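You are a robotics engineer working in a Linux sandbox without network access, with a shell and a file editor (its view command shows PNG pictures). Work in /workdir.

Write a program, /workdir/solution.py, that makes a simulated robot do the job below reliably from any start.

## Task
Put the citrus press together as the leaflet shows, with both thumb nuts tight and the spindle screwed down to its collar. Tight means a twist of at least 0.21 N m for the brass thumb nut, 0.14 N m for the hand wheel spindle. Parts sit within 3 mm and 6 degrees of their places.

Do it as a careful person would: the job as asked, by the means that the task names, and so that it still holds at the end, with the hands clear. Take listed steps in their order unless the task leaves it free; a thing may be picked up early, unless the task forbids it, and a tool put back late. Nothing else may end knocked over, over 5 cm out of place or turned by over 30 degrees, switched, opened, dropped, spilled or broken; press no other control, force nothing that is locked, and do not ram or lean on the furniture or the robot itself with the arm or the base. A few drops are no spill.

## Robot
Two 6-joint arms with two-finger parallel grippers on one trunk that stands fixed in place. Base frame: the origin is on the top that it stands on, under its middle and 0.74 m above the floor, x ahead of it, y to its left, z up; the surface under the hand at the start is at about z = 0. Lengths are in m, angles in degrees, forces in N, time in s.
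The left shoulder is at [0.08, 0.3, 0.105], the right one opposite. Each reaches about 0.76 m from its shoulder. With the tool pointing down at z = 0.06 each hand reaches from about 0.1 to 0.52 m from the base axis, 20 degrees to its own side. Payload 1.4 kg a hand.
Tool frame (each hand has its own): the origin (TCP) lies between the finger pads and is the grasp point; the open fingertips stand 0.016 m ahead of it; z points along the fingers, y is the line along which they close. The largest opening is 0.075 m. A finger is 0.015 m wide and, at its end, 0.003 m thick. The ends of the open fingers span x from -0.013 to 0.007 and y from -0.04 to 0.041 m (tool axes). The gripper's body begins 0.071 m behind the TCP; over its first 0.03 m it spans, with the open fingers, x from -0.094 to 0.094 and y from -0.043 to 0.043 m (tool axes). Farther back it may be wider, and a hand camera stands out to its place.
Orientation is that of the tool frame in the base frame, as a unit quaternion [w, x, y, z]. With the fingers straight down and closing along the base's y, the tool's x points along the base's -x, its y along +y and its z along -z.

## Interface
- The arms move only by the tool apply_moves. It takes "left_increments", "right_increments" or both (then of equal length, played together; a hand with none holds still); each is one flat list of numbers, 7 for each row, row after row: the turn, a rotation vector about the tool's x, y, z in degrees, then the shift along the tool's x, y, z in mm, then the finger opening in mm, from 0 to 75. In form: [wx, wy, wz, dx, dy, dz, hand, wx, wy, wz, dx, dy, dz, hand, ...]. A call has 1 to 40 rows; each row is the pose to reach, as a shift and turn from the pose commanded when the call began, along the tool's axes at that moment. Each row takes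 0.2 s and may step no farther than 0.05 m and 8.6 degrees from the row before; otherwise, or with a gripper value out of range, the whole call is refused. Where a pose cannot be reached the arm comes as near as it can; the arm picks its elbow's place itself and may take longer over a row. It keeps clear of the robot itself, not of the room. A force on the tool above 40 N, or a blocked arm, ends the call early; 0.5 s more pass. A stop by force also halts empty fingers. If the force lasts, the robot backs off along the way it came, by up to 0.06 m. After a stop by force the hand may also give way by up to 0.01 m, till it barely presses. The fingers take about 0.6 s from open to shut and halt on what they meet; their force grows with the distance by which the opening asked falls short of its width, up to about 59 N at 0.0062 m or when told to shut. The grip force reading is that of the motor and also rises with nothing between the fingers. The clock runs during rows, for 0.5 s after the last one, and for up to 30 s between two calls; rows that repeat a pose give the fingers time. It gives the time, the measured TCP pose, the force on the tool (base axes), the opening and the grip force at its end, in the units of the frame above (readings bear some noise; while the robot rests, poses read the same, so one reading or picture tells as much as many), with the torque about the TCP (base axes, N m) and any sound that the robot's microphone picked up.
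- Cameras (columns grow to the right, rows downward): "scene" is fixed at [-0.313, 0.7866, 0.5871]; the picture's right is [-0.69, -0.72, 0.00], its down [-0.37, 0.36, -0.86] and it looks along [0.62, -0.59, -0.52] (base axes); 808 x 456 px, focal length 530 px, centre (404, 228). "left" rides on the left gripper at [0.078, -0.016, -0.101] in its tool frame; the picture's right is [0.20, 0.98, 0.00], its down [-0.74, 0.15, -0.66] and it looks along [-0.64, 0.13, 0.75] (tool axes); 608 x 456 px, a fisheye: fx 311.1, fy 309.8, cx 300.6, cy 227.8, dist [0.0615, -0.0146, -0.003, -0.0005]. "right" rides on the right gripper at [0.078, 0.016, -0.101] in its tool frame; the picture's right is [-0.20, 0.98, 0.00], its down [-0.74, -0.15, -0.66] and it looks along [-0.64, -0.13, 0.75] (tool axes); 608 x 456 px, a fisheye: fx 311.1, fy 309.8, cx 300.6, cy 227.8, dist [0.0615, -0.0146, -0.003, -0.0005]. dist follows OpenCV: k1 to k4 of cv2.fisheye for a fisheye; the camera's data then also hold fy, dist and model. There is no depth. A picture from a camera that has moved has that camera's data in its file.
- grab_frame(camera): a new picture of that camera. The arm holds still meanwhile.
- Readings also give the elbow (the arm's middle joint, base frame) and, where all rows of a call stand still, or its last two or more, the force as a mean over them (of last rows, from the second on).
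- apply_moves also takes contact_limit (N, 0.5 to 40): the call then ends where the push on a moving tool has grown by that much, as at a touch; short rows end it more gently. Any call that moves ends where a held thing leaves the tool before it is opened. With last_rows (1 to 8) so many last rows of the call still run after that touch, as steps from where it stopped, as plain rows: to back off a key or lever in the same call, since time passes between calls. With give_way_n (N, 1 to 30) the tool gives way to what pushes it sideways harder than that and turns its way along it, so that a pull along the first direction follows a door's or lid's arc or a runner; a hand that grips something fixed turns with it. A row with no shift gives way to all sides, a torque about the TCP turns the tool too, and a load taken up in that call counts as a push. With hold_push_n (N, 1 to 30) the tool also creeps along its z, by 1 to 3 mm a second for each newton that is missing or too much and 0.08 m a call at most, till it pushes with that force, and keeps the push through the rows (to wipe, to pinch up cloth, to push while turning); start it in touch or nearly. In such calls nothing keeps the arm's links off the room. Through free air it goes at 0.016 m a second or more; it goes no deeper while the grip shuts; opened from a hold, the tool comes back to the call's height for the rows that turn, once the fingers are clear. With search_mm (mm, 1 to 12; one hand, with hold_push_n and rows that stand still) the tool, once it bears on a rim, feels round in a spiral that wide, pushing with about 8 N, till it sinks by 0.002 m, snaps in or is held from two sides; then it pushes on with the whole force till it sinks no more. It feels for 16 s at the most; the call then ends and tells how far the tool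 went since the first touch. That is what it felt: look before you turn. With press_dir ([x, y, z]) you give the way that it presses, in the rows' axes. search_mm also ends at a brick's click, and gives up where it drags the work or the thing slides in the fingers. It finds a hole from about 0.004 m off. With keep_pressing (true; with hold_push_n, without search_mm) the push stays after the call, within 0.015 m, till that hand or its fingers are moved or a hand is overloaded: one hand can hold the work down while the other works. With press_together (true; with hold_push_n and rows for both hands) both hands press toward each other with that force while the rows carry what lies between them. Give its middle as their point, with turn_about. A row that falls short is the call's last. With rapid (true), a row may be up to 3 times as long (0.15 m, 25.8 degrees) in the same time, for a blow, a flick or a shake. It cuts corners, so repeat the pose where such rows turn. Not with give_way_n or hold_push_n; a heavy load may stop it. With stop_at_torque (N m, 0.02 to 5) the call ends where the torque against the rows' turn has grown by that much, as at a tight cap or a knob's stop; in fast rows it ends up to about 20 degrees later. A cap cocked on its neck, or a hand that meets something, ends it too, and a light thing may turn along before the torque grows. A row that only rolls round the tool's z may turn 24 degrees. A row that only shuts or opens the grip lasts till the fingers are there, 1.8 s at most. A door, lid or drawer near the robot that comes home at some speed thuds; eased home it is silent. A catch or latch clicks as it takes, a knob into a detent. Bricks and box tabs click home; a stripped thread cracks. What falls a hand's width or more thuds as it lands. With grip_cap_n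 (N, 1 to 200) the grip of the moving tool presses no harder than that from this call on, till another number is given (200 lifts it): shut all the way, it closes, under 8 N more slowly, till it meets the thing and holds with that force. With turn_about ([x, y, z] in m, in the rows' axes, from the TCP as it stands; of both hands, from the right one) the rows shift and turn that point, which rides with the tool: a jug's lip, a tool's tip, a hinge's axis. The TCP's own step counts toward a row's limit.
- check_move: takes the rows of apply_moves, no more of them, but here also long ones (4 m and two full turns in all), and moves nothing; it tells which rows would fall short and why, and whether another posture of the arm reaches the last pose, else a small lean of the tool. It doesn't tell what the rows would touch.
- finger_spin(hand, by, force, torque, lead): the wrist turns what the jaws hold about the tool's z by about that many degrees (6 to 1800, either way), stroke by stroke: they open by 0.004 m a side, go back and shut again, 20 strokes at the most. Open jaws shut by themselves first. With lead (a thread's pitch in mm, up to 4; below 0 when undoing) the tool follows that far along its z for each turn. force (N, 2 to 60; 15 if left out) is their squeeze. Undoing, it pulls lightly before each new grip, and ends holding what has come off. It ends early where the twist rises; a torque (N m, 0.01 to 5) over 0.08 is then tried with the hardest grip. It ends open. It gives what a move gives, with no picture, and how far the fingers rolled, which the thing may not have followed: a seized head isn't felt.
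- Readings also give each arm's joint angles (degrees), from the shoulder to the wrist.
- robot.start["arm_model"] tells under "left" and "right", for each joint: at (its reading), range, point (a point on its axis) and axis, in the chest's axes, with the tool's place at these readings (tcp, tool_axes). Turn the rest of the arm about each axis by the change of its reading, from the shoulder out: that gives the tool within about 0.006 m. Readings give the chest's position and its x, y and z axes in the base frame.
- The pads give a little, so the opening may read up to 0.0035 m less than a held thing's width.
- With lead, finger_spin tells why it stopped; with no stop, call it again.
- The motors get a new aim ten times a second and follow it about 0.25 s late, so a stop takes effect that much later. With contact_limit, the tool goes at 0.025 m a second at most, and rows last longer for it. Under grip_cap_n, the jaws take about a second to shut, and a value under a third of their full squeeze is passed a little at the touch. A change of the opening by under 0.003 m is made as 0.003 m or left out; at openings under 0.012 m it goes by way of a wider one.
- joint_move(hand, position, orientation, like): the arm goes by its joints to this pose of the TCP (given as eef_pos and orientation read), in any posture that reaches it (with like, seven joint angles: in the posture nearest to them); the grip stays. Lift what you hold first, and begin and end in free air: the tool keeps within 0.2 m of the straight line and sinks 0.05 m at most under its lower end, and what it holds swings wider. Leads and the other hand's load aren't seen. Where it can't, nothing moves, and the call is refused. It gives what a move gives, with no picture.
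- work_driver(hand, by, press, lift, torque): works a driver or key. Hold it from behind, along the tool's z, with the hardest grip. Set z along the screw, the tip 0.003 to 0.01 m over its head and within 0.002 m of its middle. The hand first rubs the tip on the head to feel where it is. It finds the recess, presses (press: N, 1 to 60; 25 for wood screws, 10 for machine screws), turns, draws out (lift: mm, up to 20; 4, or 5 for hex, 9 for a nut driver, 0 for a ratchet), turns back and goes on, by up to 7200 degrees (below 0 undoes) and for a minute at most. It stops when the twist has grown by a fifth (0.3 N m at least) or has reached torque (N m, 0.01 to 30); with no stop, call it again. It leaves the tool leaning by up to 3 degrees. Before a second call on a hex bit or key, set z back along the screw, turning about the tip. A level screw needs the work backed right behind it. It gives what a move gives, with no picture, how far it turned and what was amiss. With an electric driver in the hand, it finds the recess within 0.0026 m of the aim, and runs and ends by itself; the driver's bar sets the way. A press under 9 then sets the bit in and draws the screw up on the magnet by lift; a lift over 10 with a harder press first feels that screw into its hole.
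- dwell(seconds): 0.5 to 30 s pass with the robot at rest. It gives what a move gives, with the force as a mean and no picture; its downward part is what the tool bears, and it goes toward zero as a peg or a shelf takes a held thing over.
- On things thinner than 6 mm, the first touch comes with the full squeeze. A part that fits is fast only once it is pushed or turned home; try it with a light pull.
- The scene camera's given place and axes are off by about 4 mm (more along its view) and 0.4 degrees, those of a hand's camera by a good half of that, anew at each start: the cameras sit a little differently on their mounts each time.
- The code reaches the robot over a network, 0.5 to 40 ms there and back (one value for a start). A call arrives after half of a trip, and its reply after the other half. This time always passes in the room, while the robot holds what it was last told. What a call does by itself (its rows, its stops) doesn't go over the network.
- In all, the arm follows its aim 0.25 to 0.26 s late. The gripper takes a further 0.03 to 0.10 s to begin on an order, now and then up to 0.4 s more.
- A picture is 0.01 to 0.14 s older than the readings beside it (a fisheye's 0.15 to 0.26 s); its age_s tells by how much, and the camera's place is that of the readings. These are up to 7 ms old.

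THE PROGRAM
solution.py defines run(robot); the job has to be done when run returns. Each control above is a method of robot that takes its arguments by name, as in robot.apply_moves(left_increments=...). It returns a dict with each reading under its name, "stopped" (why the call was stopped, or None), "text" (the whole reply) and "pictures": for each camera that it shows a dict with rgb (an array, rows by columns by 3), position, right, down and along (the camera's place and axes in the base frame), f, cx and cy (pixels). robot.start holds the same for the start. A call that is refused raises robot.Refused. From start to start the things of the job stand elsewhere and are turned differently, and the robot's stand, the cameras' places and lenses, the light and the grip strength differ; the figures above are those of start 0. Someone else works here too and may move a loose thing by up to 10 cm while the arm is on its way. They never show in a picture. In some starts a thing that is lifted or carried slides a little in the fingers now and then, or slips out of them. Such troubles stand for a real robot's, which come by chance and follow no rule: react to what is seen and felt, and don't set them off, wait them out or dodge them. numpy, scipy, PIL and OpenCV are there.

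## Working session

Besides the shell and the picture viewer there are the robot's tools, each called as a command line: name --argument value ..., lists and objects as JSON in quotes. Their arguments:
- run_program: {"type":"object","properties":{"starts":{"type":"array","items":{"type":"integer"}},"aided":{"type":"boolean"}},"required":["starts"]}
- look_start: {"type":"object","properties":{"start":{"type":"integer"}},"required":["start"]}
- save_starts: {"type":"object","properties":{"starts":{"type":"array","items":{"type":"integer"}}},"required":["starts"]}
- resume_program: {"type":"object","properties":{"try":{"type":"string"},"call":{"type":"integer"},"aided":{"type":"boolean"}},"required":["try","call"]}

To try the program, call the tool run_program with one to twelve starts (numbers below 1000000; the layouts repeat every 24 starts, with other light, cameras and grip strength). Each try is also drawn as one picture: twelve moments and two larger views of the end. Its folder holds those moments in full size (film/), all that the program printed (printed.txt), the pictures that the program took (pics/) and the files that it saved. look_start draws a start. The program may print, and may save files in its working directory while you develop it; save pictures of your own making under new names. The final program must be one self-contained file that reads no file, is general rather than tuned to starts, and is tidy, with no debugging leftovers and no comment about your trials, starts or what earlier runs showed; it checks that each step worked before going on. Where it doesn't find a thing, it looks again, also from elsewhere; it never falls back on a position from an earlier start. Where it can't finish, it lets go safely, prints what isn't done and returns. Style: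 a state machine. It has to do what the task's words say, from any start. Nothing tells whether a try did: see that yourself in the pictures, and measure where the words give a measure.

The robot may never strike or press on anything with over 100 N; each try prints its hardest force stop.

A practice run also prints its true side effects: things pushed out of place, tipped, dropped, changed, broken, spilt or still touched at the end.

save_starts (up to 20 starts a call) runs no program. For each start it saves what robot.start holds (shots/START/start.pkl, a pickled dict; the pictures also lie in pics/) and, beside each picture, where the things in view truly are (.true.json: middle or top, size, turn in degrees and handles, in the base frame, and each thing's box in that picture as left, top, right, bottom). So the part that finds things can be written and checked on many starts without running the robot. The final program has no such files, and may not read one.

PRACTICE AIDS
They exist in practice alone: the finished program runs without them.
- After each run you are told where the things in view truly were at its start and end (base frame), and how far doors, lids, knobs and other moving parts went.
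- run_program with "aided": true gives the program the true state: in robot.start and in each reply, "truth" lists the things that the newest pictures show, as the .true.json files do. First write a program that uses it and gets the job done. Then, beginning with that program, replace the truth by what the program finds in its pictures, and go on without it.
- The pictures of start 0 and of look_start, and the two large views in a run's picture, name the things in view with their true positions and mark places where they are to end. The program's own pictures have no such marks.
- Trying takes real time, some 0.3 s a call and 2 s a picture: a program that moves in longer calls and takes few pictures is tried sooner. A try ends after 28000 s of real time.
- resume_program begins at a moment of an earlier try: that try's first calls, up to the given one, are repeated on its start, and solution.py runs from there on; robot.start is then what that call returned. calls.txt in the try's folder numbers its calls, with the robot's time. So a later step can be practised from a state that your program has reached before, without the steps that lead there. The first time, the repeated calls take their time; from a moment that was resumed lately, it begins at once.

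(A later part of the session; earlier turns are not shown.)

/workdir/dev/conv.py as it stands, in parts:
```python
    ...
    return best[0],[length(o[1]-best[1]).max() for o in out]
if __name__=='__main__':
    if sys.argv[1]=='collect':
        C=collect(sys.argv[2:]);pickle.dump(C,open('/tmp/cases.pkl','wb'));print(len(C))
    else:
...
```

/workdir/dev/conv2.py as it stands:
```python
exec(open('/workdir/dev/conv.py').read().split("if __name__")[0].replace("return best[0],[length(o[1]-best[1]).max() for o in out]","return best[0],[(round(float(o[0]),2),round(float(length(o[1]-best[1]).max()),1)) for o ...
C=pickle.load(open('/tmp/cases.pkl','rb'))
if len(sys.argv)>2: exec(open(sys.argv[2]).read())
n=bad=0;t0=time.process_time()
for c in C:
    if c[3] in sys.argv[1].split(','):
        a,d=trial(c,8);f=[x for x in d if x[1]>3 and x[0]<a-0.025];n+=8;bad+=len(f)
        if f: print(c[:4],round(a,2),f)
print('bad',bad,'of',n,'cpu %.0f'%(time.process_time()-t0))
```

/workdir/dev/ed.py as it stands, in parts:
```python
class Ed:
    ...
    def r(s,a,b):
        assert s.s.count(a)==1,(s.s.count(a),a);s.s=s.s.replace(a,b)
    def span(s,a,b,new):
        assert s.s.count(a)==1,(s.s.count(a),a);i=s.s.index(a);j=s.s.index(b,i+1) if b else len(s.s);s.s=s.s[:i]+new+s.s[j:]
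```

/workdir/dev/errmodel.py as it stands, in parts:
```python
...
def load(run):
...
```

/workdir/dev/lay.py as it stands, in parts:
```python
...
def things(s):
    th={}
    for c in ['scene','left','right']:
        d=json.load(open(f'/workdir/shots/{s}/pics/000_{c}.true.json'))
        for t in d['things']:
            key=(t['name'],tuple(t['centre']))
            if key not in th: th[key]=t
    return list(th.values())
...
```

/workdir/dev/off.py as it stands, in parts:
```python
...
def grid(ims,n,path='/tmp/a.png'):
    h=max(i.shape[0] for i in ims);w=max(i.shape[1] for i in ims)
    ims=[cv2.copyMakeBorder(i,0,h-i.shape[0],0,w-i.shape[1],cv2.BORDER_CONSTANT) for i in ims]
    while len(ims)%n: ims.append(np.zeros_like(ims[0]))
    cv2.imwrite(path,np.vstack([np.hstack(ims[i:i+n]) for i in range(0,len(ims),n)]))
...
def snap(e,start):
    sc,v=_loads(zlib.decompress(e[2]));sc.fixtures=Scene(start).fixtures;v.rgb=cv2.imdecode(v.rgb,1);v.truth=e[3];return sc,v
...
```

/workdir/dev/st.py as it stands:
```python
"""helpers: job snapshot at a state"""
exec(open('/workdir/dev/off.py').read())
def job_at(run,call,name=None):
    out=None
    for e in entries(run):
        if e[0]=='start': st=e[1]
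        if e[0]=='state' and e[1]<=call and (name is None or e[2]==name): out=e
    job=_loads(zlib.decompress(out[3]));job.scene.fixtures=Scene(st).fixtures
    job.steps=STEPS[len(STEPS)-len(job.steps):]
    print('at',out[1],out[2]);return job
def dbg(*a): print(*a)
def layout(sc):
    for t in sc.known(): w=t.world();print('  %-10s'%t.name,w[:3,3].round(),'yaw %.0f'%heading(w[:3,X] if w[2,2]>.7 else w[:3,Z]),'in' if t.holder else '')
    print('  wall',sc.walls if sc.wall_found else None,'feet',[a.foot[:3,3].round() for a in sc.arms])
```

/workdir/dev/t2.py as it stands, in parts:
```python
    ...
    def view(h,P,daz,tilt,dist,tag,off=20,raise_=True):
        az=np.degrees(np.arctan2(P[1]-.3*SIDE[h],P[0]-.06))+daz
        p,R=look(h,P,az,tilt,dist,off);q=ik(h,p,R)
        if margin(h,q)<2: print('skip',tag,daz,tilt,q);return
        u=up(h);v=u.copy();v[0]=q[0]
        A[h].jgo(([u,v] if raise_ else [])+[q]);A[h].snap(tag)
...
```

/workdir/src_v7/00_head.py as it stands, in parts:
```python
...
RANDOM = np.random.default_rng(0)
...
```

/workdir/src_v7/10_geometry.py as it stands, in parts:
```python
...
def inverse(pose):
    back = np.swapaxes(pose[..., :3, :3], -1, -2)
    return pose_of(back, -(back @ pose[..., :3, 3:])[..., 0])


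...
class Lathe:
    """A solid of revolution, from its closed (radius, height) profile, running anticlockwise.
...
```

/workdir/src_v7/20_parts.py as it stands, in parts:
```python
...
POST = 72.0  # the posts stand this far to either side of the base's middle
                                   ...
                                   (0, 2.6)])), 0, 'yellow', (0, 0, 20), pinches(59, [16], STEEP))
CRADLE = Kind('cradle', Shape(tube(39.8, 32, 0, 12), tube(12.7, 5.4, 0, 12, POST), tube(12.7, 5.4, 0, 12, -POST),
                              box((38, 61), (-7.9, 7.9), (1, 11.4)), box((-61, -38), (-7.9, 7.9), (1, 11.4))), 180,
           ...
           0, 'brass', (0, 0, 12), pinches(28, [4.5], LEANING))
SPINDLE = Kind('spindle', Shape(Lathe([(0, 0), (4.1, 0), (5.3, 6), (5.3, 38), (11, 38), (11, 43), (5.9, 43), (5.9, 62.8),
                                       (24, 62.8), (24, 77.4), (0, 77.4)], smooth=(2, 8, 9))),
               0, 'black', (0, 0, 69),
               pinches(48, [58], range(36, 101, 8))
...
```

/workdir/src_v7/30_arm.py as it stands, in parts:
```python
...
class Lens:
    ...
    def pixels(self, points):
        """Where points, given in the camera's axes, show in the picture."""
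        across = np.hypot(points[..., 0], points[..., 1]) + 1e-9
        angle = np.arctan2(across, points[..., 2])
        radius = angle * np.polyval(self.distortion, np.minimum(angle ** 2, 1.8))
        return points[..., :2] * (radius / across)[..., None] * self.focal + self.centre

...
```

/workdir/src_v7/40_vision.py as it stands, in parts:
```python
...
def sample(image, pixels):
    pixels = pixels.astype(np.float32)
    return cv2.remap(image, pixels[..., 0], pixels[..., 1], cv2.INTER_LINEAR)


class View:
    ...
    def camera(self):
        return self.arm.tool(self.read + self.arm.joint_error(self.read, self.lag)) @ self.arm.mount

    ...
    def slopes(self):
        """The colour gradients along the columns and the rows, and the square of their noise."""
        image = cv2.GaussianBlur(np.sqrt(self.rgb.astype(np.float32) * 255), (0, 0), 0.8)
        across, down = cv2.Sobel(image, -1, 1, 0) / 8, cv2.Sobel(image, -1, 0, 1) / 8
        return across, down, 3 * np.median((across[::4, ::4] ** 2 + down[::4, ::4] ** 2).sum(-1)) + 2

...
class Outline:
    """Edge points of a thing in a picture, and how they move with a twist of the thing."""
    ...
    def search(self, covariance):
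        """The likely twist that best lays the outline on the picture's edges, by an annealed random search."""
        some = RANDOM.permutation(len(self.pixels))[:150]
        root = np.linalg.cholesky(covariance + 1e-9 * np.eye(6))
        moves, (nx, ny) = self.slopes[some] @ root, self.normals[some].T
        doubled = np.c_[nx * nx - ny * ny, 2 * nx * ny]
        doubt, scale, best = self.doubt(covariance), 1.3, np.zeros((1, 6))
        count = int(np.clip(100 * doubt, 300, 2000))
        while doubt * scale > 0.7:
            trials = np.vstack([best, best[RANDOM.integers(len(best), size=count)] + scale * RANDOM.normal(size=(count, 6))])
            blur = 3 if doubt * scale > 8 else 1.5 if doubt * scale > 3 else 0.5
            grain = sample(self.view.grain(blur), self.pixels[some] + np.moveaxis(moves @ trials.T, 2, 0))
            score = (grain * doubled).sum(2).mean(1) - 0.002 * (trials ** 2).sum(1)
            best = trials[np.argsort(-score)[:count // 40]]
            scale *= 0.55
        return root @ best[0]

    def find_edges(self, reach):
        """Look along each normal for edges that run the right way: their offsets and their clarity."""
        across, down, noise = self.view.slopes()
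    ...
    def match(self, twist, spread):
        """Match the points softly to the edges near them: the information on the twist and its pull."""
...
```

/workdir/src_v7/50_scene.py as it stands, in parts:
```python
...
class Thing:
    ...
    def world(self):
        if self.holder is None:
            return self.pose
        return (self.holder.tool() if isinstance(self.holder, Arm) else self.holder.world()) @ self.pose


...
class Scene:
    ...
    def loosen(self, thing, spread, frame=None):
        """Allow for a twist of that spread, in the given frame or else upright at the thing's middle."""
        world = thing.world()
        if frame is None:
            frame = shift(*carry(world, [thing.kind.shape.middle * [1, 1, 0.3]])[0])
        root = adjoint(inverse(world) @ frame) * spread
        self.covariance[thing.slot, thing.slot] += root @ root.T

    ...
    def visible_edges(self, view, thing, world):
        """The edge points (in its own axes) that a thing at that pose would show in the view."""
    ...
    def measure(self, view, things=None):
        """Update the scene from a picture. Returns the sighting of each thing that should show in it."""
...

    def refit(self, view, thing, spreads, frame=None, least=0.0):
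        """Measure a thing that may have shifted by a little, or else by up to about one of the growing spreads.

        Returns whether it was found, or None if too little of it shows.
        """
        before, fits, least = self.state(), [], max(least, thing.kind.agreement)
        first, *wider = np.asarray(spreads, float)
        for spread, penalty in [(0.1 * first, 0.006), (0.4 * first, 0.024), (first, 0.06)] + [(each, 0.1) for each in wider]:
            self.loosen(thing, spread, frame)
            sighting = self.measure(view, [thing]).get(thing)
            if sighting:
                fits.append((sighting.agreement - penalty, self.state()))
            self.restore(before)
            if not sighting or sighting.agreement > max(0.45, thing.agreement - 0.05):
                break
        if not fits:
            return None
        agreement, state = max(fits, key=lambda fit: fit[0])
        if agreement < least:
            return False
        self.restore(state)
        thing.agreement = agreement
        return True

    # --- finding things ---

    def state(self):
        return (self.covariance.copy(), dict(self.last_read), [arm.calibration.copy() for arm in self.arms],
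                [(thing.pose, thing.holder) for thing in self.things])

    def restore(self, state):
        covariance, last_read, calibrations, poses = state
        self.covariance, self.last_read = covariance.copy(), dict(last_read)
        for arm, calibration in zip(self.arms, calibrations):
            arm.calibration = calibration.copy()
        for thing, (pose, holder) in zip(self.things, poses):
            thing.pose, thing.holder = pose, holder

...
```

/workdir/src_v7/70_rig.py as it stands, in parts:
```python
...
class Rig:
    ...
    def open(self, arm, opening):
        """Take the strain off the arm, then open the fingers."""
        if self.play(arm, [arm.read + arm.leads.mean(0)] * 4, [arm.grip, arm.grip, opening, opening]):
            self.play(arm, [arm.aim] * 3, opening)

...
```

```bash
cd /workdir && sed -n 75,225p src/10_geometry.py; cat dev/dims2.py
```

```text
def along(start, end, spacing):
    """Points spread over a straight edge, with its direction at each."""
    count = max(1, int(round(length(end - start) / spacing)))
    points = start + ((np.arange(count) + 0.5) / count)[:, None] * (end - start)
    return points, np.tile(unit(end - start), (count, 1))


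SKIN = 0.8  # a surface this near before a point does not hide it


class Lathe:
    """A solid of revolution, from its closed (radius, height) profile, running anticlockwise.

    The corners listed in `smooth` show an edge only where they are part of the silhouette.
    """

    def __init__(self, profile, x=0.0, smooth=()):
        self.profile = np.array(profile, float)
        self.at = np.array([x, 0.0, 0.0])
        self.smooth = smooth
        self.low = self.profile[:, 1].min()
        self.radius, self.high = self.profile.max(0)
        inside = np.zeros((int(2 * (self.high - self.low)) + 201, int(2 * self.radius) + 101), np.uint8)
        cv2.fillPoly(inside, [np.round(2 * (self.profile + [0, 50 - self.low])).astype(np.int32)], 1)
        self.gaps = (distance_transform_edt(1 - inside) - distance_transform_edt(inside)) / 2

    def corners(self):
        return self.at + [(x, y, z) for x in (-self.radius, self.radius)
                          for y in (-self.radius, self.radius) for z in (self.low, self.high)]

    def gap(self, points):
        """Distance of the points from the solid (true up to 50 mm, below zero inside)."""
        row = np.clip(2 * (points[:, 2] - self.low) + 100.5, 0, self.gaps.shape[0] - 1)
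        column = np.minimum(2 * np.hypot(points[:, 0] - self.at[0], points[:, 1]) + 0.5, self.gaps.shape[1] - 1)
        return self.gaps[row.astype(int), column.astype(int)]

    def outline(self, eye, spacing):
        """Points and directions along the rims, and along the flanks as seen from the eye."""
        pieces, eye = [], eye - self.at
        for index, (radius, height) in enumerate(self.profile):
            if radius > 0:
                count = 4 * max(2, int(round(np.pi * radius / spacing / 2)))
                angle = (np.arange(count) + 0.5) * 2 * np.pi / count
                if index in self.smooth:
                    dr, dz = np.diff(self.profile[index - 1:index + 2], axis=0).T
                    facing = np.outer(eye[0] * np.cos(angle) + eye[1] * np.sin(angle) - radius, dz) - (eye[2] - height) * dr
                    angle = angle[facing.prod(1) < 0]
                cos, sin = np.cos(angle), np.sin(angle)
                pieces.append((np.c_[radius * cos, radius * sin, 0 * sin + height], np.c_[-sin, cos, 0 * sin]))
        for (r0, z0), (r1, z1) in zip(self.profile, self.profile[1:]):
            if z1 - z0 < 1.5 or r0 + r1 == 0:
                continue
            grazing = (r0 + (r1 - r0) * (eye[2] - z0) / (z1 - z0)) / max(np.hypot(eye[0], eye[1]), 1e-6)
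            if abs(grazing) < 1:
                for angle in np.arctan2(eye[1], eye[0]) + np.arccos(grazing) * np.array([1, -1]):
                    cos, sin = np.cos(angle), np.sin(angle)
                    pieces.append(along(np.array([r0 * cos, r0 * sin, z0]), np.array([r1 * cos, r1 * sin, z1]), spacing))
        points, directions = map(np.vstack, zip(*pieces))
        return points + self.at, directions

    def hides(self, eye, points):
        """Whether the solid lies between the eye and each point."""
        ray, eye = points - eye, eye - self.at
        reach = length(ray)[:, None]
        dx, dy, dz = (ray / reach).T[:, :, None]
        (r0, z0), (r1, z1) = self.profile.T, np.roll(self.profile, -1, 0).T
        flat = z0 == z1
        slope = (r1 - r0) / np.where(flat, 1, z1 - z0)
        radius = r0 + slope * (eye[2] - z0)
        a = dx * dx + dy * dy - (slope * dz) ** 2
        b = eye[0] * dx + eye[1] * dy - radius * slope * dz
        root = b * b - a * (eye[0] ** 2 + eye[1] ** 2 - radius ** 2)
        with np.errstate(divide='ignore', invalid='ignore'):
            run = (z0 - eye[2]) / dz
            hit = flat & (run > 0) & (run < reach - SKIN)
            across = np.hypot(eye[0] + run * dx, eye[1] + run * dy)
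            hit &= (across - r0) * (across - r1) < 0
            for sign in (1, -1):
                run = (sign * np.sqrt(root) - b) / a
                height = eye[2] + run * dz
                hit |= ~flat & (run > 0) & (run < reach - SKIN) & ((height - z0) * (height - z1) < 0)
        return hit.any(1)


class Block:
    """A convex solid with flat faces, from its corners."""

    def __init__(self, corners):
        self.points = np.array(corners, float)
        self.faces = np.unique(ConvexHull(self.points).equations.round(6), axis=0)
        touching = np.abs(self.points @ self.faces[:, :3].T + self.faces[:, 3]) < 1e-2
        self.edges = np.argwhere(np.triu(touching.astype(int) @ touching.T >= 2, 1))

    def corners(self):
        return self.points

    def gap(self, points):
        return (points @ self.faces[:, :3].T + self.faces[:, 3]).max(1)

    def outline(self, eye, spacing):
        return tuple(map(np.vstack, zip(*[along(*self.points[edge], spacing) for edge in self.edges])))

    def hides(self, eye, points):
        ray = points - eye
        reach = length(ray)
        closing = (ray / reach[:, None]) @ self.faces[:, :3].T
        run = -(self.faces[:, :3] @ eye + self.faces[:, 3]) / np.where(closing == 0, 1e-12, closing)
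        enter = np.where(closing < 0, run, 0).max(1)
        return enter < np.minimum(np.where(closing < 0, np.inf, run).min(1), reach) - SKIN


def box(x, y, z):
    return Block([(i, j, k) for i in x for j in y for k in z])


def tube(outer, inner, low, high, x=0.0):
    return Lathe([(inner, low), (outer, low), (outer, high), (inner, high)], x)


class Shape:
    """A rigid thing made of solids."""

    def __init__(self, *solids):
        self.solids = solids
        corners = np.vstack([solid.corners() for solid in solids])
        self.low, self.high = corners.min(0), corners.max(0)
        self.middle = (self.low + self.high) / 2
        self.size = length(self.high - self.low) / 2

    def gap(self, points):
        return np.min([solid.gap(points) for solid in self.solids], 0)

    def hides(self, eye, points):
        ray = unit(points - eye)
        passing = np.flatnonzero(length(np.cross(ray, self.middle - eye)) < self.size)
        hidden = np.zeros(len(points), bool)
        if len(passing):
            hidden[passing] = np.any([solid.hides(eye, points[passing]) for solid in self.solids], 0)
        return hidden

    def edges(self, eye, spacing):
        return tuple(map(np.vstack, zip(*[solid.outline(eye, spacing) for solid in self.solids])))

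    def outline(self, eye, spacing):
        """The edge points that the thing itself does not hide, with their directions."""
        points, directions = self.edges(eye, spacing)
        shown = ~self.hides(eye, points)
        return points[shown], directions[shown]


"""fit lathe dims by edge residuals over many recorded views"""
exec(open('/workdir/dev/st.py').read())
name=sys.argv[1];K={k.name:k for k in NAMES.values()}[name]
import os
cache=f'/tmp/dv_{name}.pkl'
if not os.path.exists(cache):
    out=[]
    for run in sorted(glob.glob('/workdir/runs/015_start*')):
        run=run.split('/')[-1];c=[]
        for e in entries(run):
            if e[0]=='start': st=e[1]
            if e[0]=='view':
                sc,v=_loads(zlib.decompress(e[2]))
                for i,th in enumerate(sc.things):
                    if th.kind is K and th.pose is not None:
                        p=carry(inverse(v.camera())@th.world(),[K.shape.middle])[0]
                        if length(p)<210 and p[2]>0 and length(v.lens.pixels(p[None])[0]-v.lens.centre)<190 and not (c and length(c[-1][3]-p)<6): c.append((e,st,i,p))
        out+=[c[i][:3] for i in np.unique(np.linspace(0,len(c)-1,7).astype(int))] if c else []
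    pickle.dump(out,open(cache,'wb'))
D=[]
for e,st,i in pickle.load(open(cache,'rb')):
    sc,v=snap(e,st);D.append((sc,v,sc.things[i]))
exec(open(sys.argv[2]).read())   # defines make(p), p0
View.slopes=lru_cache(200)(View.slopes.__wrapped__)
p=np.array(p0,float)
def fit_all(first):
    A=[]
    for sc,v,th in D:
        if first:
            th.agreement=1;sc.refit(v,th,[3,3,3,5,5,4])
        sc.loosen(th,[1,1,1,1.5,1.5,1.5]);s=sc.measure(v,[th]).get(th);A.append(s.agreement if s else 0)
    return np.array(A)
for it in range(4):
    K.shape=make(p);A=fit_all(it==0);print(it,p.round(1),'agreement mean %.3f'%A.mean(),np.percentile(A,[10,50,90]).round(2),len(A),flush=True)
    # residual of each edge point -> normal equations in p, with each view's pose marginalised
    H=np.eye(len(p))*3.;g=(np.array(p0)-p)*3.
    shapes=[make(p+.5*d) for d in np.eye(len(p))]
    def sd(sh,P):   # exact signed distance to the profile
        best=np.full(len(P),1e9);rz=np.c_[np.hypot(P[:,0],P[:,1]),P[:,2]];pr=sh.solids[0].profile;near=np.zeros((len(P),2))
        return rz,pr
    for (sc,v,th),a in zip(D,A):
        if a<np.percentile(A,30): continue
        P,dirs=sc.visible_edges(v,th,th.world());o=Outline(v,inverse(v.camera())@th.world(),P,dirs);o.find_edges(4)
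        like=o.clarity*np.exp(-.5*(o.offsets/1.6)**2);tot=like.sum(1);w=tot/(tot+.15)*np.minimum(o.clarity.max(1),1);off=(like*o.offsets).sum(1)/(tot+1e-9)
        rz,pr=sd(K.shape,P);a0,b0=pr[:-1],pr[1:];t=np.clip(((rz[:,None]-a0)*(b0-a0)).sum(-1)/((b0-a0)**2).sum(-1),0,1);k=length(rz[:,None]-a0-t[...,None]*(b0-a0)).argmin(1);t=t[np.arange(len(P)),k][:,None]
        J=[]
        for sh in shapes:
            dp=(sh.solids[0].profile-pr)/.5;d=dp[k]*(1-t)+dp[k+1]*t;d3=np.c_[unit(P[:,:2])*d[:,:1],d[:,1]];J.append((o.normal_slopes[:,3:]*d3).sum(1))
        J=np.array(J).T;S=o.normal_slopes;SS=np.linalg.inv(S.T*w@S+np.eye(6)*.3);JS=J.T*w@S
        H+=(J.T*w@J-JS@SS@JS.T)*.1;g+=(J.T@(w*off)-JS@SS@S.T@(w*off))*.1
    p=p+1.3*np.linalg.solve(H,g)
print(p.round(1))
```

```bash
cd /workdir && cat > dev/agr.py <<'E'
"""agr.py part i j k..: cases of /tmp/cases.pkl, with the points coloured by agreement"""
exec(open('/workdir/dev/conv.py').read().split("if __name__")[0])
C=[c for c in pickle.load(open('/tmp/cases.pkl','rb')) if c[3]==sys.argv[1]];ims=[]
import os
if os.environ.get('PATCH'): exec(open(os.environ['PATCH']).read())
for i in sys.argv[2:]:
    run,call,state,kn,idx,e,st=C[int(i)];sc,v=snap(e,st);th=sc.things[idx]
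    for _ in range(3): sc.loosen(th,[2,2,2,3,3,3]);sc.measure(v,[th])
    P,D=sc.visible_edges(v,th,th.world());o=Outline(v,inverse(v.camera())@th.world(),P,D);o.find_edges(4);o.match(np.zeros(6),.7)
    lo,hi=o.pixels.min(0)-8,o.pixels.max(0)+8;k=min(700/(hi-lo)[0],520/(hi-lo)[1]);M=np.array([[k,0,-k*lo[0]],[0,k,-k*lo[1]]])
    im=cv2.warpAffine((255*(v.rgb[:,:,::-1]/255.)**.7).astype(np.uint8),M,(700,520),flags=cv2.INTER_CUBIC)
    for u,a in zip(o.pixels,o.agreement): cv2.circle(im,tuple((k*(u-lo)).round().astype(int)),1,(0,255,0) if a>.35 else (0,0,255),-1)
    ims.append(cv2.putText(cv2.rotate(im,cv2.ROTATE_180),'%s %d %.2f'%(run[-2:],call,o.agreement.mean()),(5,20),0,.6,(0,255,255),2))
grid(ims,2)
E
python3 dev/agr.py cradle 1 2 5 10 13 14
```

```text
(no output)
```

View /tmp/a.png

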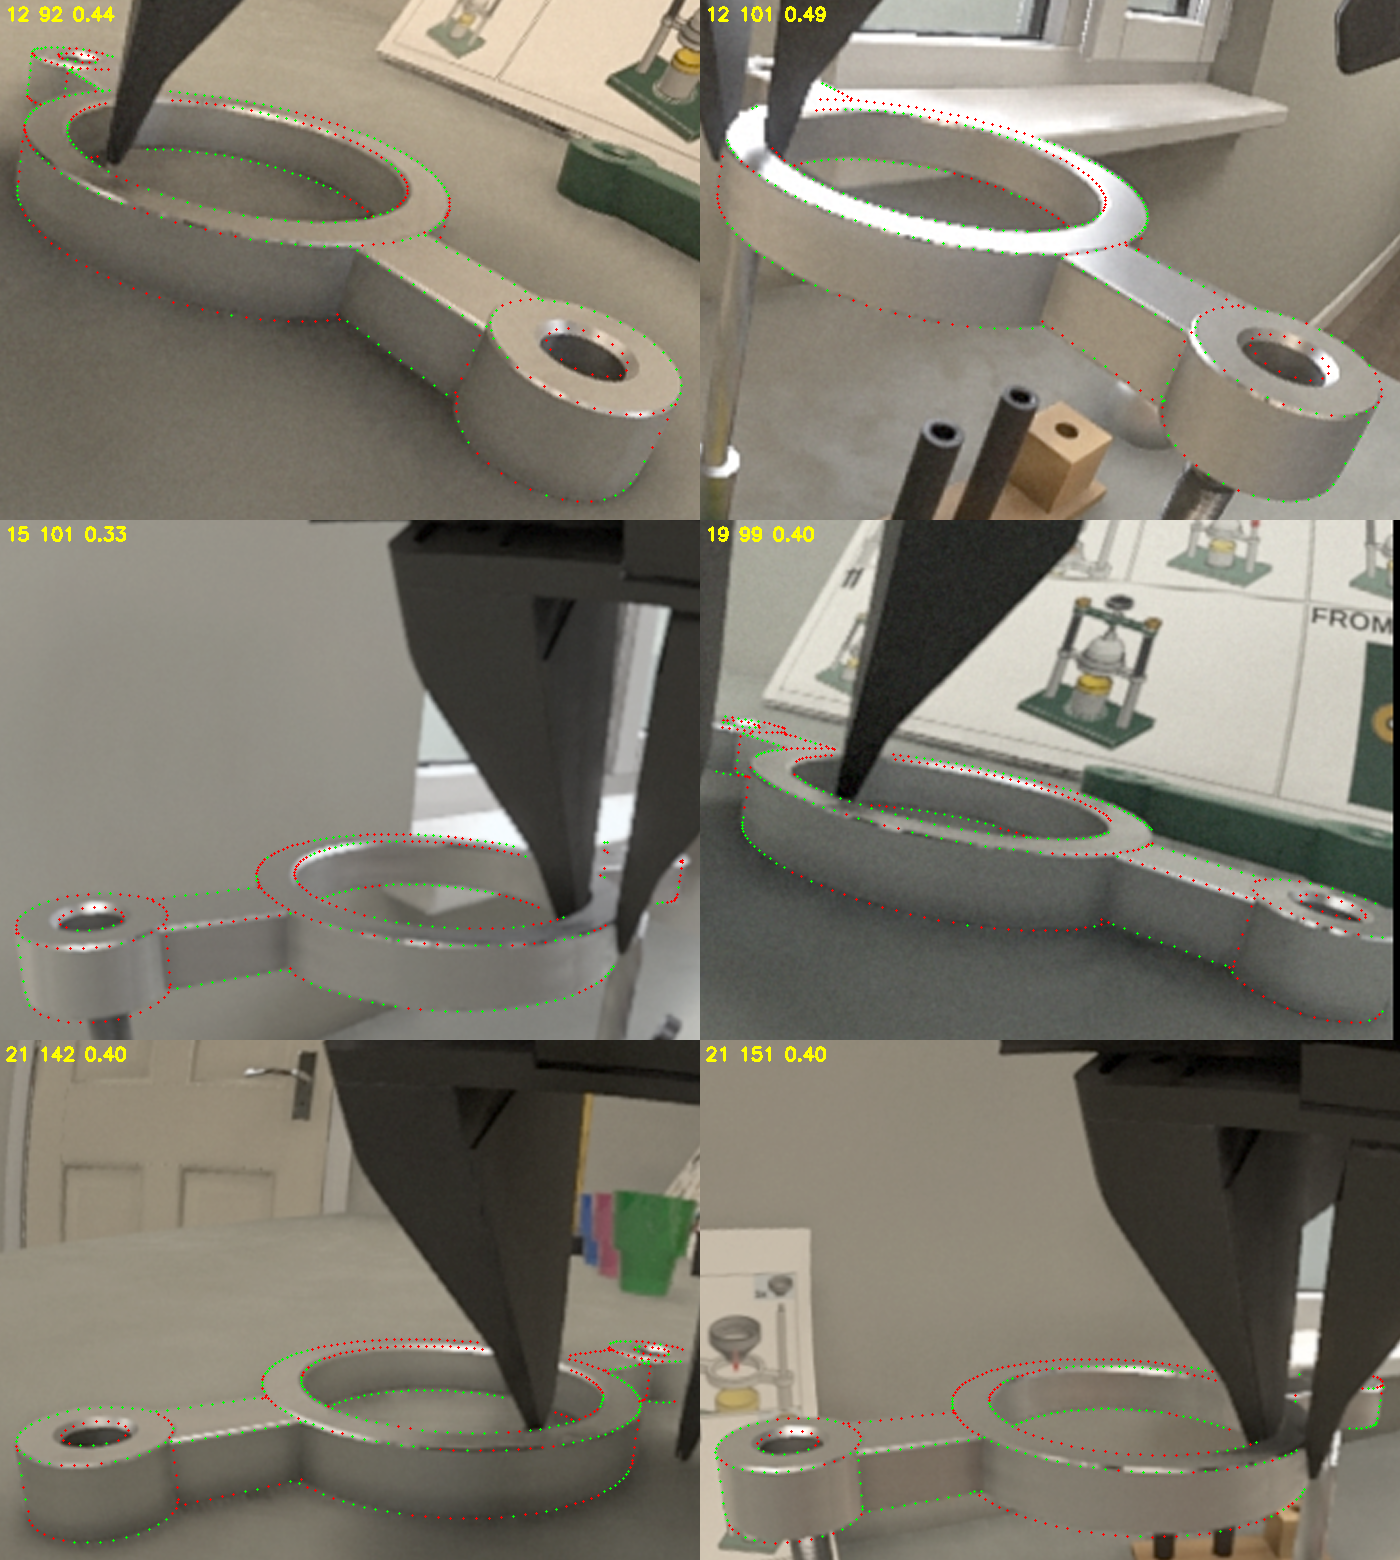

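```bash
cd /workdir && python3 dev/agr.py spindle 2 5 11 14 17 4 && cp /tmp/a.png /tmp/b.png && python3 dev/agr.py dome 1 2 5 8 11 14
```

```text
(no output)
```

View /tmp/b.png

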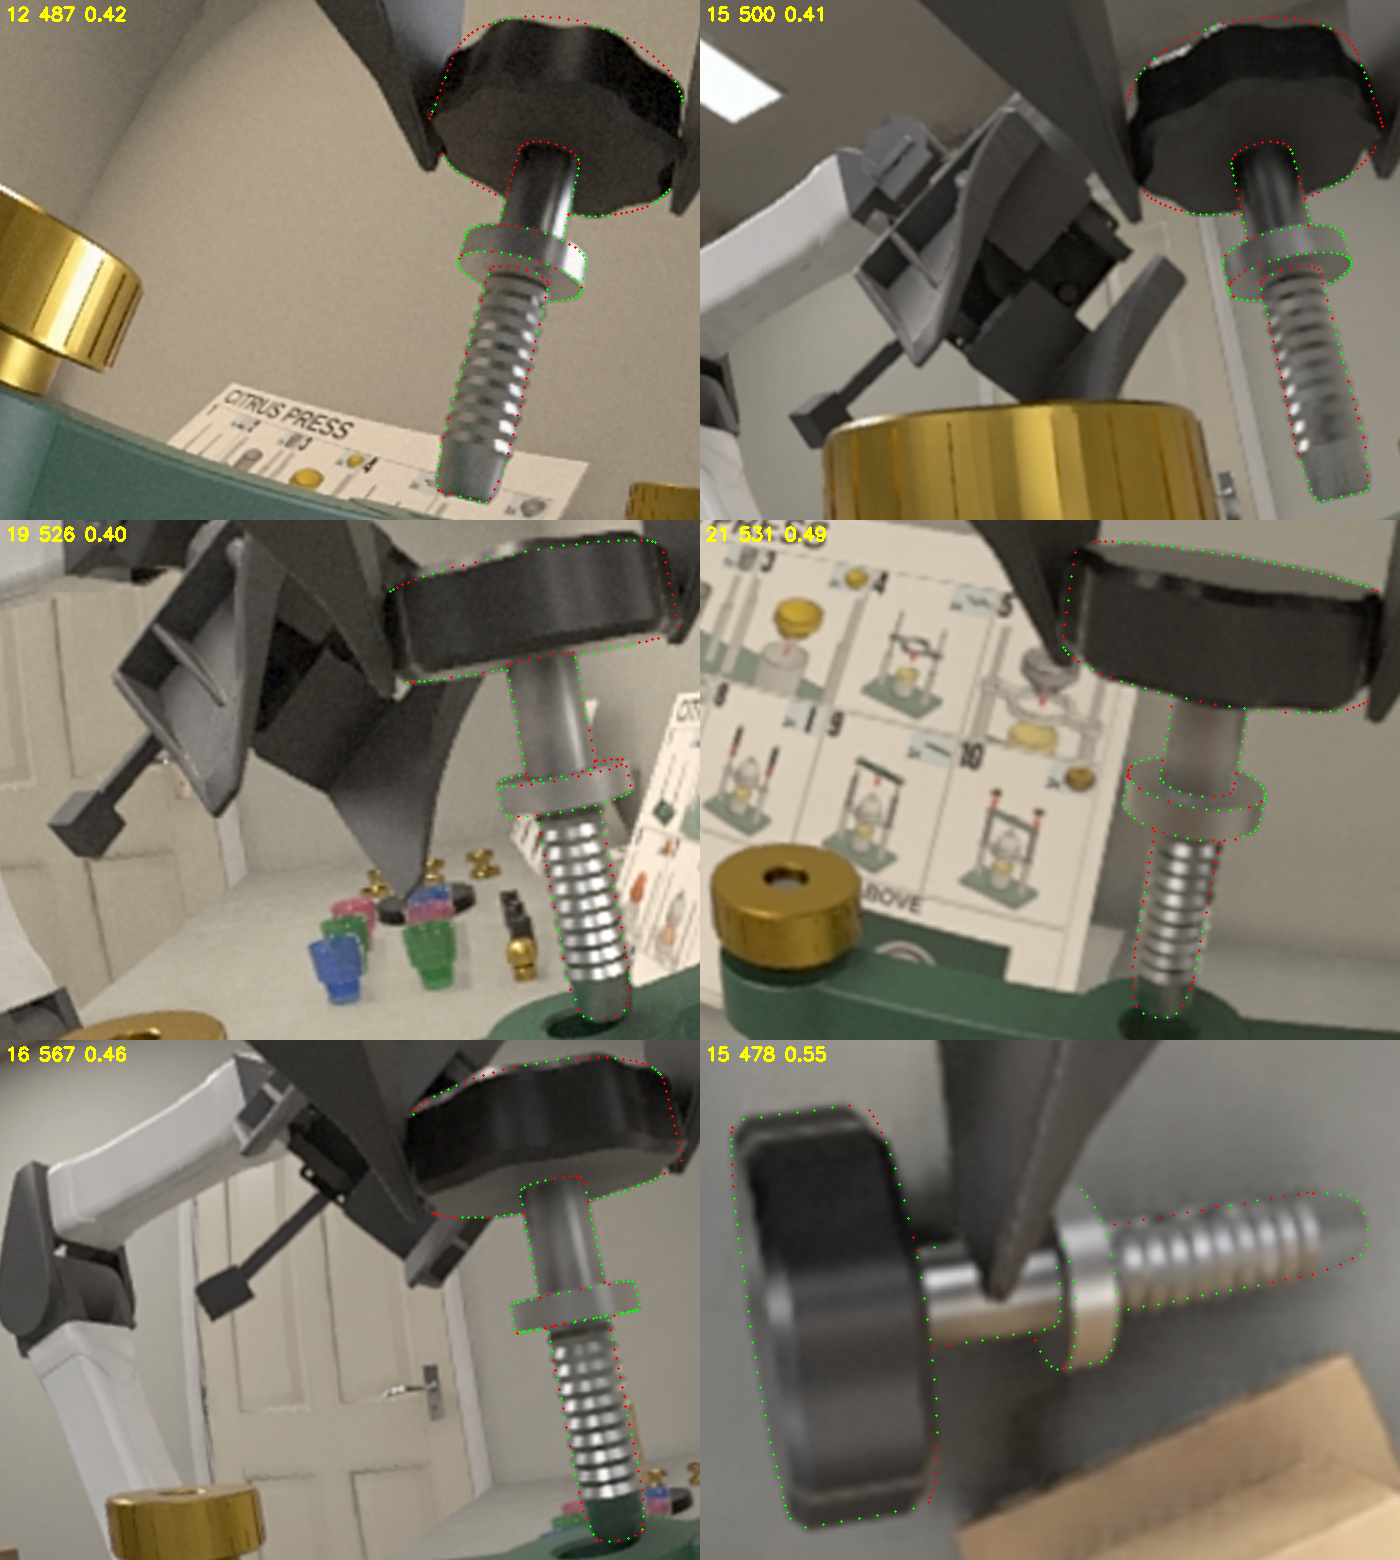

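View /tmp/a.png

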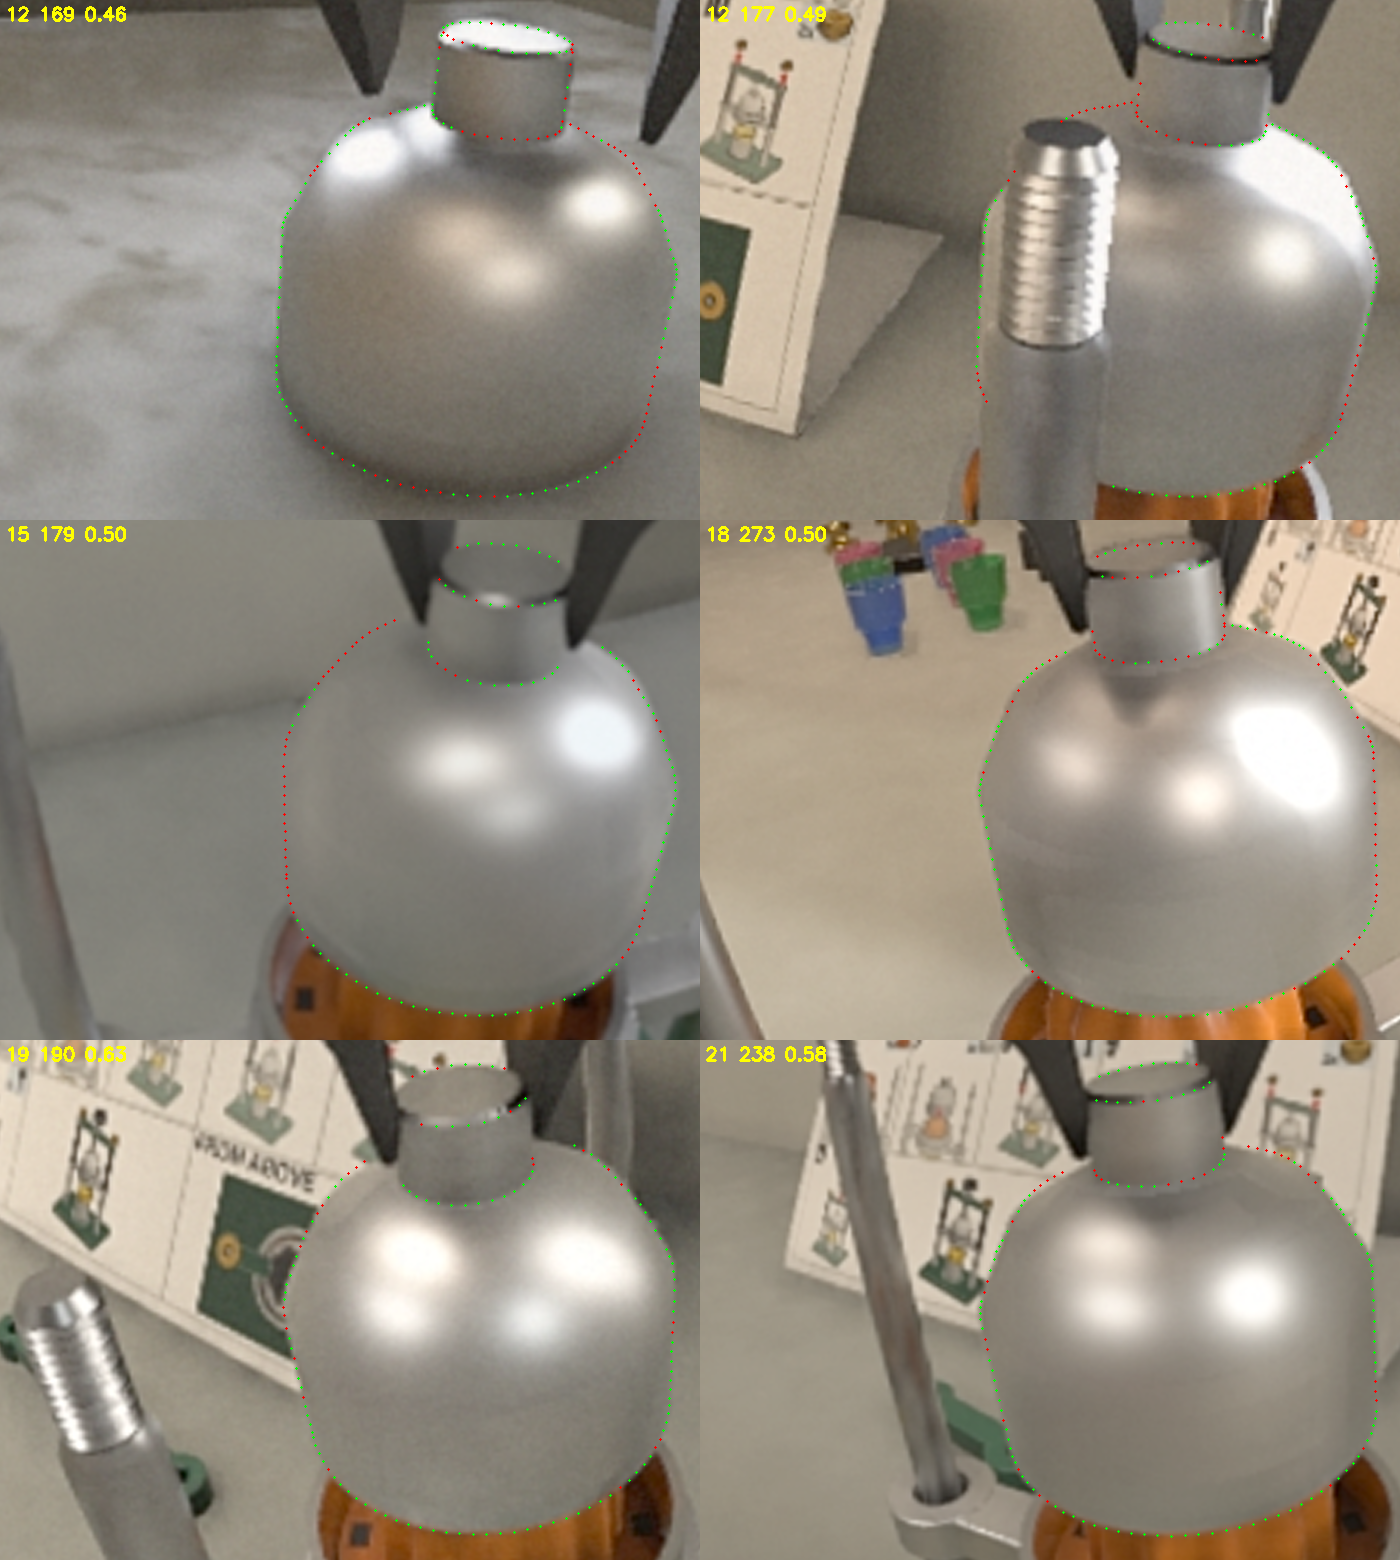

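```bash
cd /workdir && cat > /tmp/e1.py <<'E'
import sys;sys.path.insert(0,'dev')
from ed import Ed
with Ed('src/10_geometry.py') as e:
    e.r('''def tube(outer, inner, low, high, x=0.0):
    return Lathe([(inner, low), (outer, low), (outer, high), (inner, high)], x)''',
'''def tube(outer, inner, low, high, x=0.0):
    return Lathe([(inner, low), (outer, low), (outer, high), (inner, high)], x)


def eye_ring(outer, inner, high, x=0.0):
    """A tube whose hole is chamfered at both ends."""
    return Lathe([(inner + 1.2, 0), (outer, 0), (outer, high), (inner + 1.2, high), (inner, high - 1.2), (inner, 1.2)], x)''')
with Ed('src/20_parts.py') as e:
    e.r("tube(12.7, 5.4, 0, 12, POST), tube(12.7, 5.4, 0, 12, -POST)","eye_ring(12.7, 5.4, 12, POST), eye_ring(12.7, 5.4, 12, -POST)")
    e.r('''(5.9, 62.8),
                                       (24, 62.8), (24, 77.4), (0, 77.4)], smooth=(2, 8, 9))),''','''(5.9, 62.8),
                                       (22.2, 62.8), (23.7, 64.2), (23.7, 76), (22.2, 77.4), (0, 77.4)],
                                      smooth=(2, 8, 9, 10, 11))),''')
with Ed('src/40_vision.py') as e:
    e.span("        some = RANDOM.permutation(len(self.pixels))[:150]","        return root @ best[0]",'''        some = RANDOM.permutation(len(self.pixels))[:150]
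        root = np.linalg.cholesky(covariance + 1e-9 * np.eye(6))
        _, sizes, axes = np.linalg.svd(self.normal_slopes[some] @ root / np.sqrt(len(some)), full_matrices=False)
        root = root @ axes.T  # its columns move the outline by `sizes` pixels
        moves, (nx, ny) = self.slopes[some] @ root, self.normals[some].T
        doubled = np.c_[nx * nx - ny * ny, 2 * nx * ny]
        reach, scale, best = 1.3 * sizes[0], 1.3, np.zeros((1, 6))
        count = int(np.clip(150 * sizes[0], 300, 2000))
        while reach > 0.4:
            trials = np.vstack([best, best[RANDOM.integers(len(best), size=count)] + scale * RANDOM.normal(size=(count, 6))])
            blur = 3 if reach > 5 else 1.5 if reach > 2 else 0.5
            grain = sample(self.view.grain(blur), self.pixels[some] + np.moveaxis(moves @ trials.T, 2, 0))
            score = (grain * doubled).sum(2).mean(1) - 0.002 * (trials ** 2).sum(1)
            best = trials[np.argsort(-score)[:count // 40]]
            reach *= 0.65
            scale = np.minimum(reach / (sizes + 1e-9), 0.9)
''')
with Ed('src/50_scene.py') as e:
    e.span("    def refit(self","    # --- finding things",'''    def refit(self, view, thing, spreads, frame=None, least=None):
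        """Measure a thing that may have shifted by a little, or else by up to about one of the growing spreads.

        Returns whether it was found, or None if too little of it shows.
        """
        before, fits, least = self.state(), [], least or thing.kind.agreement
        first, *wider = np.asarray(spreads, float)
        for spread, penalty in [(0.1 * first, 0), (0.4 * first, 0.015), (first, 0.035)] + [(each, 0.07) for each in wider]:
            self.loosen(thing, spread, frame)
            sighting = self.measure(view, [thing]).get(thing)
            if sighting:
                fits.append((sighting.agreement - penalty, sighting.agreement, self.state()))
            self.restore(before)
            if not sighting or sighting.agreement > max(0.5, thing.agreement - 0.04):
                break
        if not fits:
            return None
        merit, agreement, state = max(fits, key=lambda fit: fit[0])
        if merit < least:
            return False
        self.restore(state)
        thing.agreement = agreement
        return True

''')
E
cat dev/ed.py; python3 /tmp/e1.py; diff src/40_vision.py src_v7/40_vision.py | head -5; sed -n '/def search/,/def find_edges/p' src/40_vision.py | tail -6; sed -n '/def refit/,/def state/p' src/50_scene.py | tail -8
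(python3 dev/conv2.py cradle,yoke > /tmp/o0.txt 2>&1 &) ; timeout 570 python3 dev/conv2.py spindle > /tmp/o1.txt 2>&1; sleep 25; cat /tmp/o0.txt /tmp/o1.txt
```

```text
class Ed:
    def __init__(s,p): s.p='/workdir/'+p;s.s=open(s.p).read()
    def __enter__(s): return s
    def __exit__(s,t,*a):
        if t is None: open(s.p,'w').write(s.s)
    def r(s,a,b):
        assert s.s.count(a)==1,(s.s.count(a),a);s.s=s.s.replace(a,b)
    def span(s,a,b,new):
        assert s.s.count(a)==1,(s.s.count(a),a);i=s.s.index(a);j=s.s.index(b,i+1) if b else len(s.s);s.s=s.s[:i]+new+s.s[j:]
102,103d101
<         _, sizes, axes = np.linalg.svd(self.normal_slopes[some] @ root / np.sqrt(len(some)), full_matrices=False)
<         root = root @ axes.T  # its columns move the outline by `sizes` pixels
106,108c104,106
<         reach, scale, best = 1.3 * sizes[0], 1.3, np.zeros((1, 6))
            best = trials[np.argsort(-score)[:count // 40]]
            reach *= 0.65
            scale = np.minimum(reach / (sizes + 1e-9), 0.9)
        return root @ best[0]

    def find_edges(self, reach):
            return False
        self.restore(state)
        thing.agreement = agreement
        return True

    # --- finding things ---

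    def state(self):
('017_start12', 478, 'reach', 'spindle') 0.31 [(0.0, 22.0)]
('017_start18', 650, 'reach', 'spindle') 0.3 [(0.0, 17.3), (0.0, 9.5), (0.0, 15.6), (0.0, 12.5), (0.0, 15.0)]
('017_start19', 526, 'line_up', 'spindle') 0.52 [(0.38, 3.2), (0.48, 3.1), (0.45, 5.9), (0.46, 4.1)]
('017_start21', 531, 'line_up', 'spindle') 0.5 [(0.47, 3.5)]
('017_start16', 516, 'reach', 'spindle') 0.32 [(0.0, 24.6), (0.0, 30.1)]
bad 13 of 144 cpu 35
```

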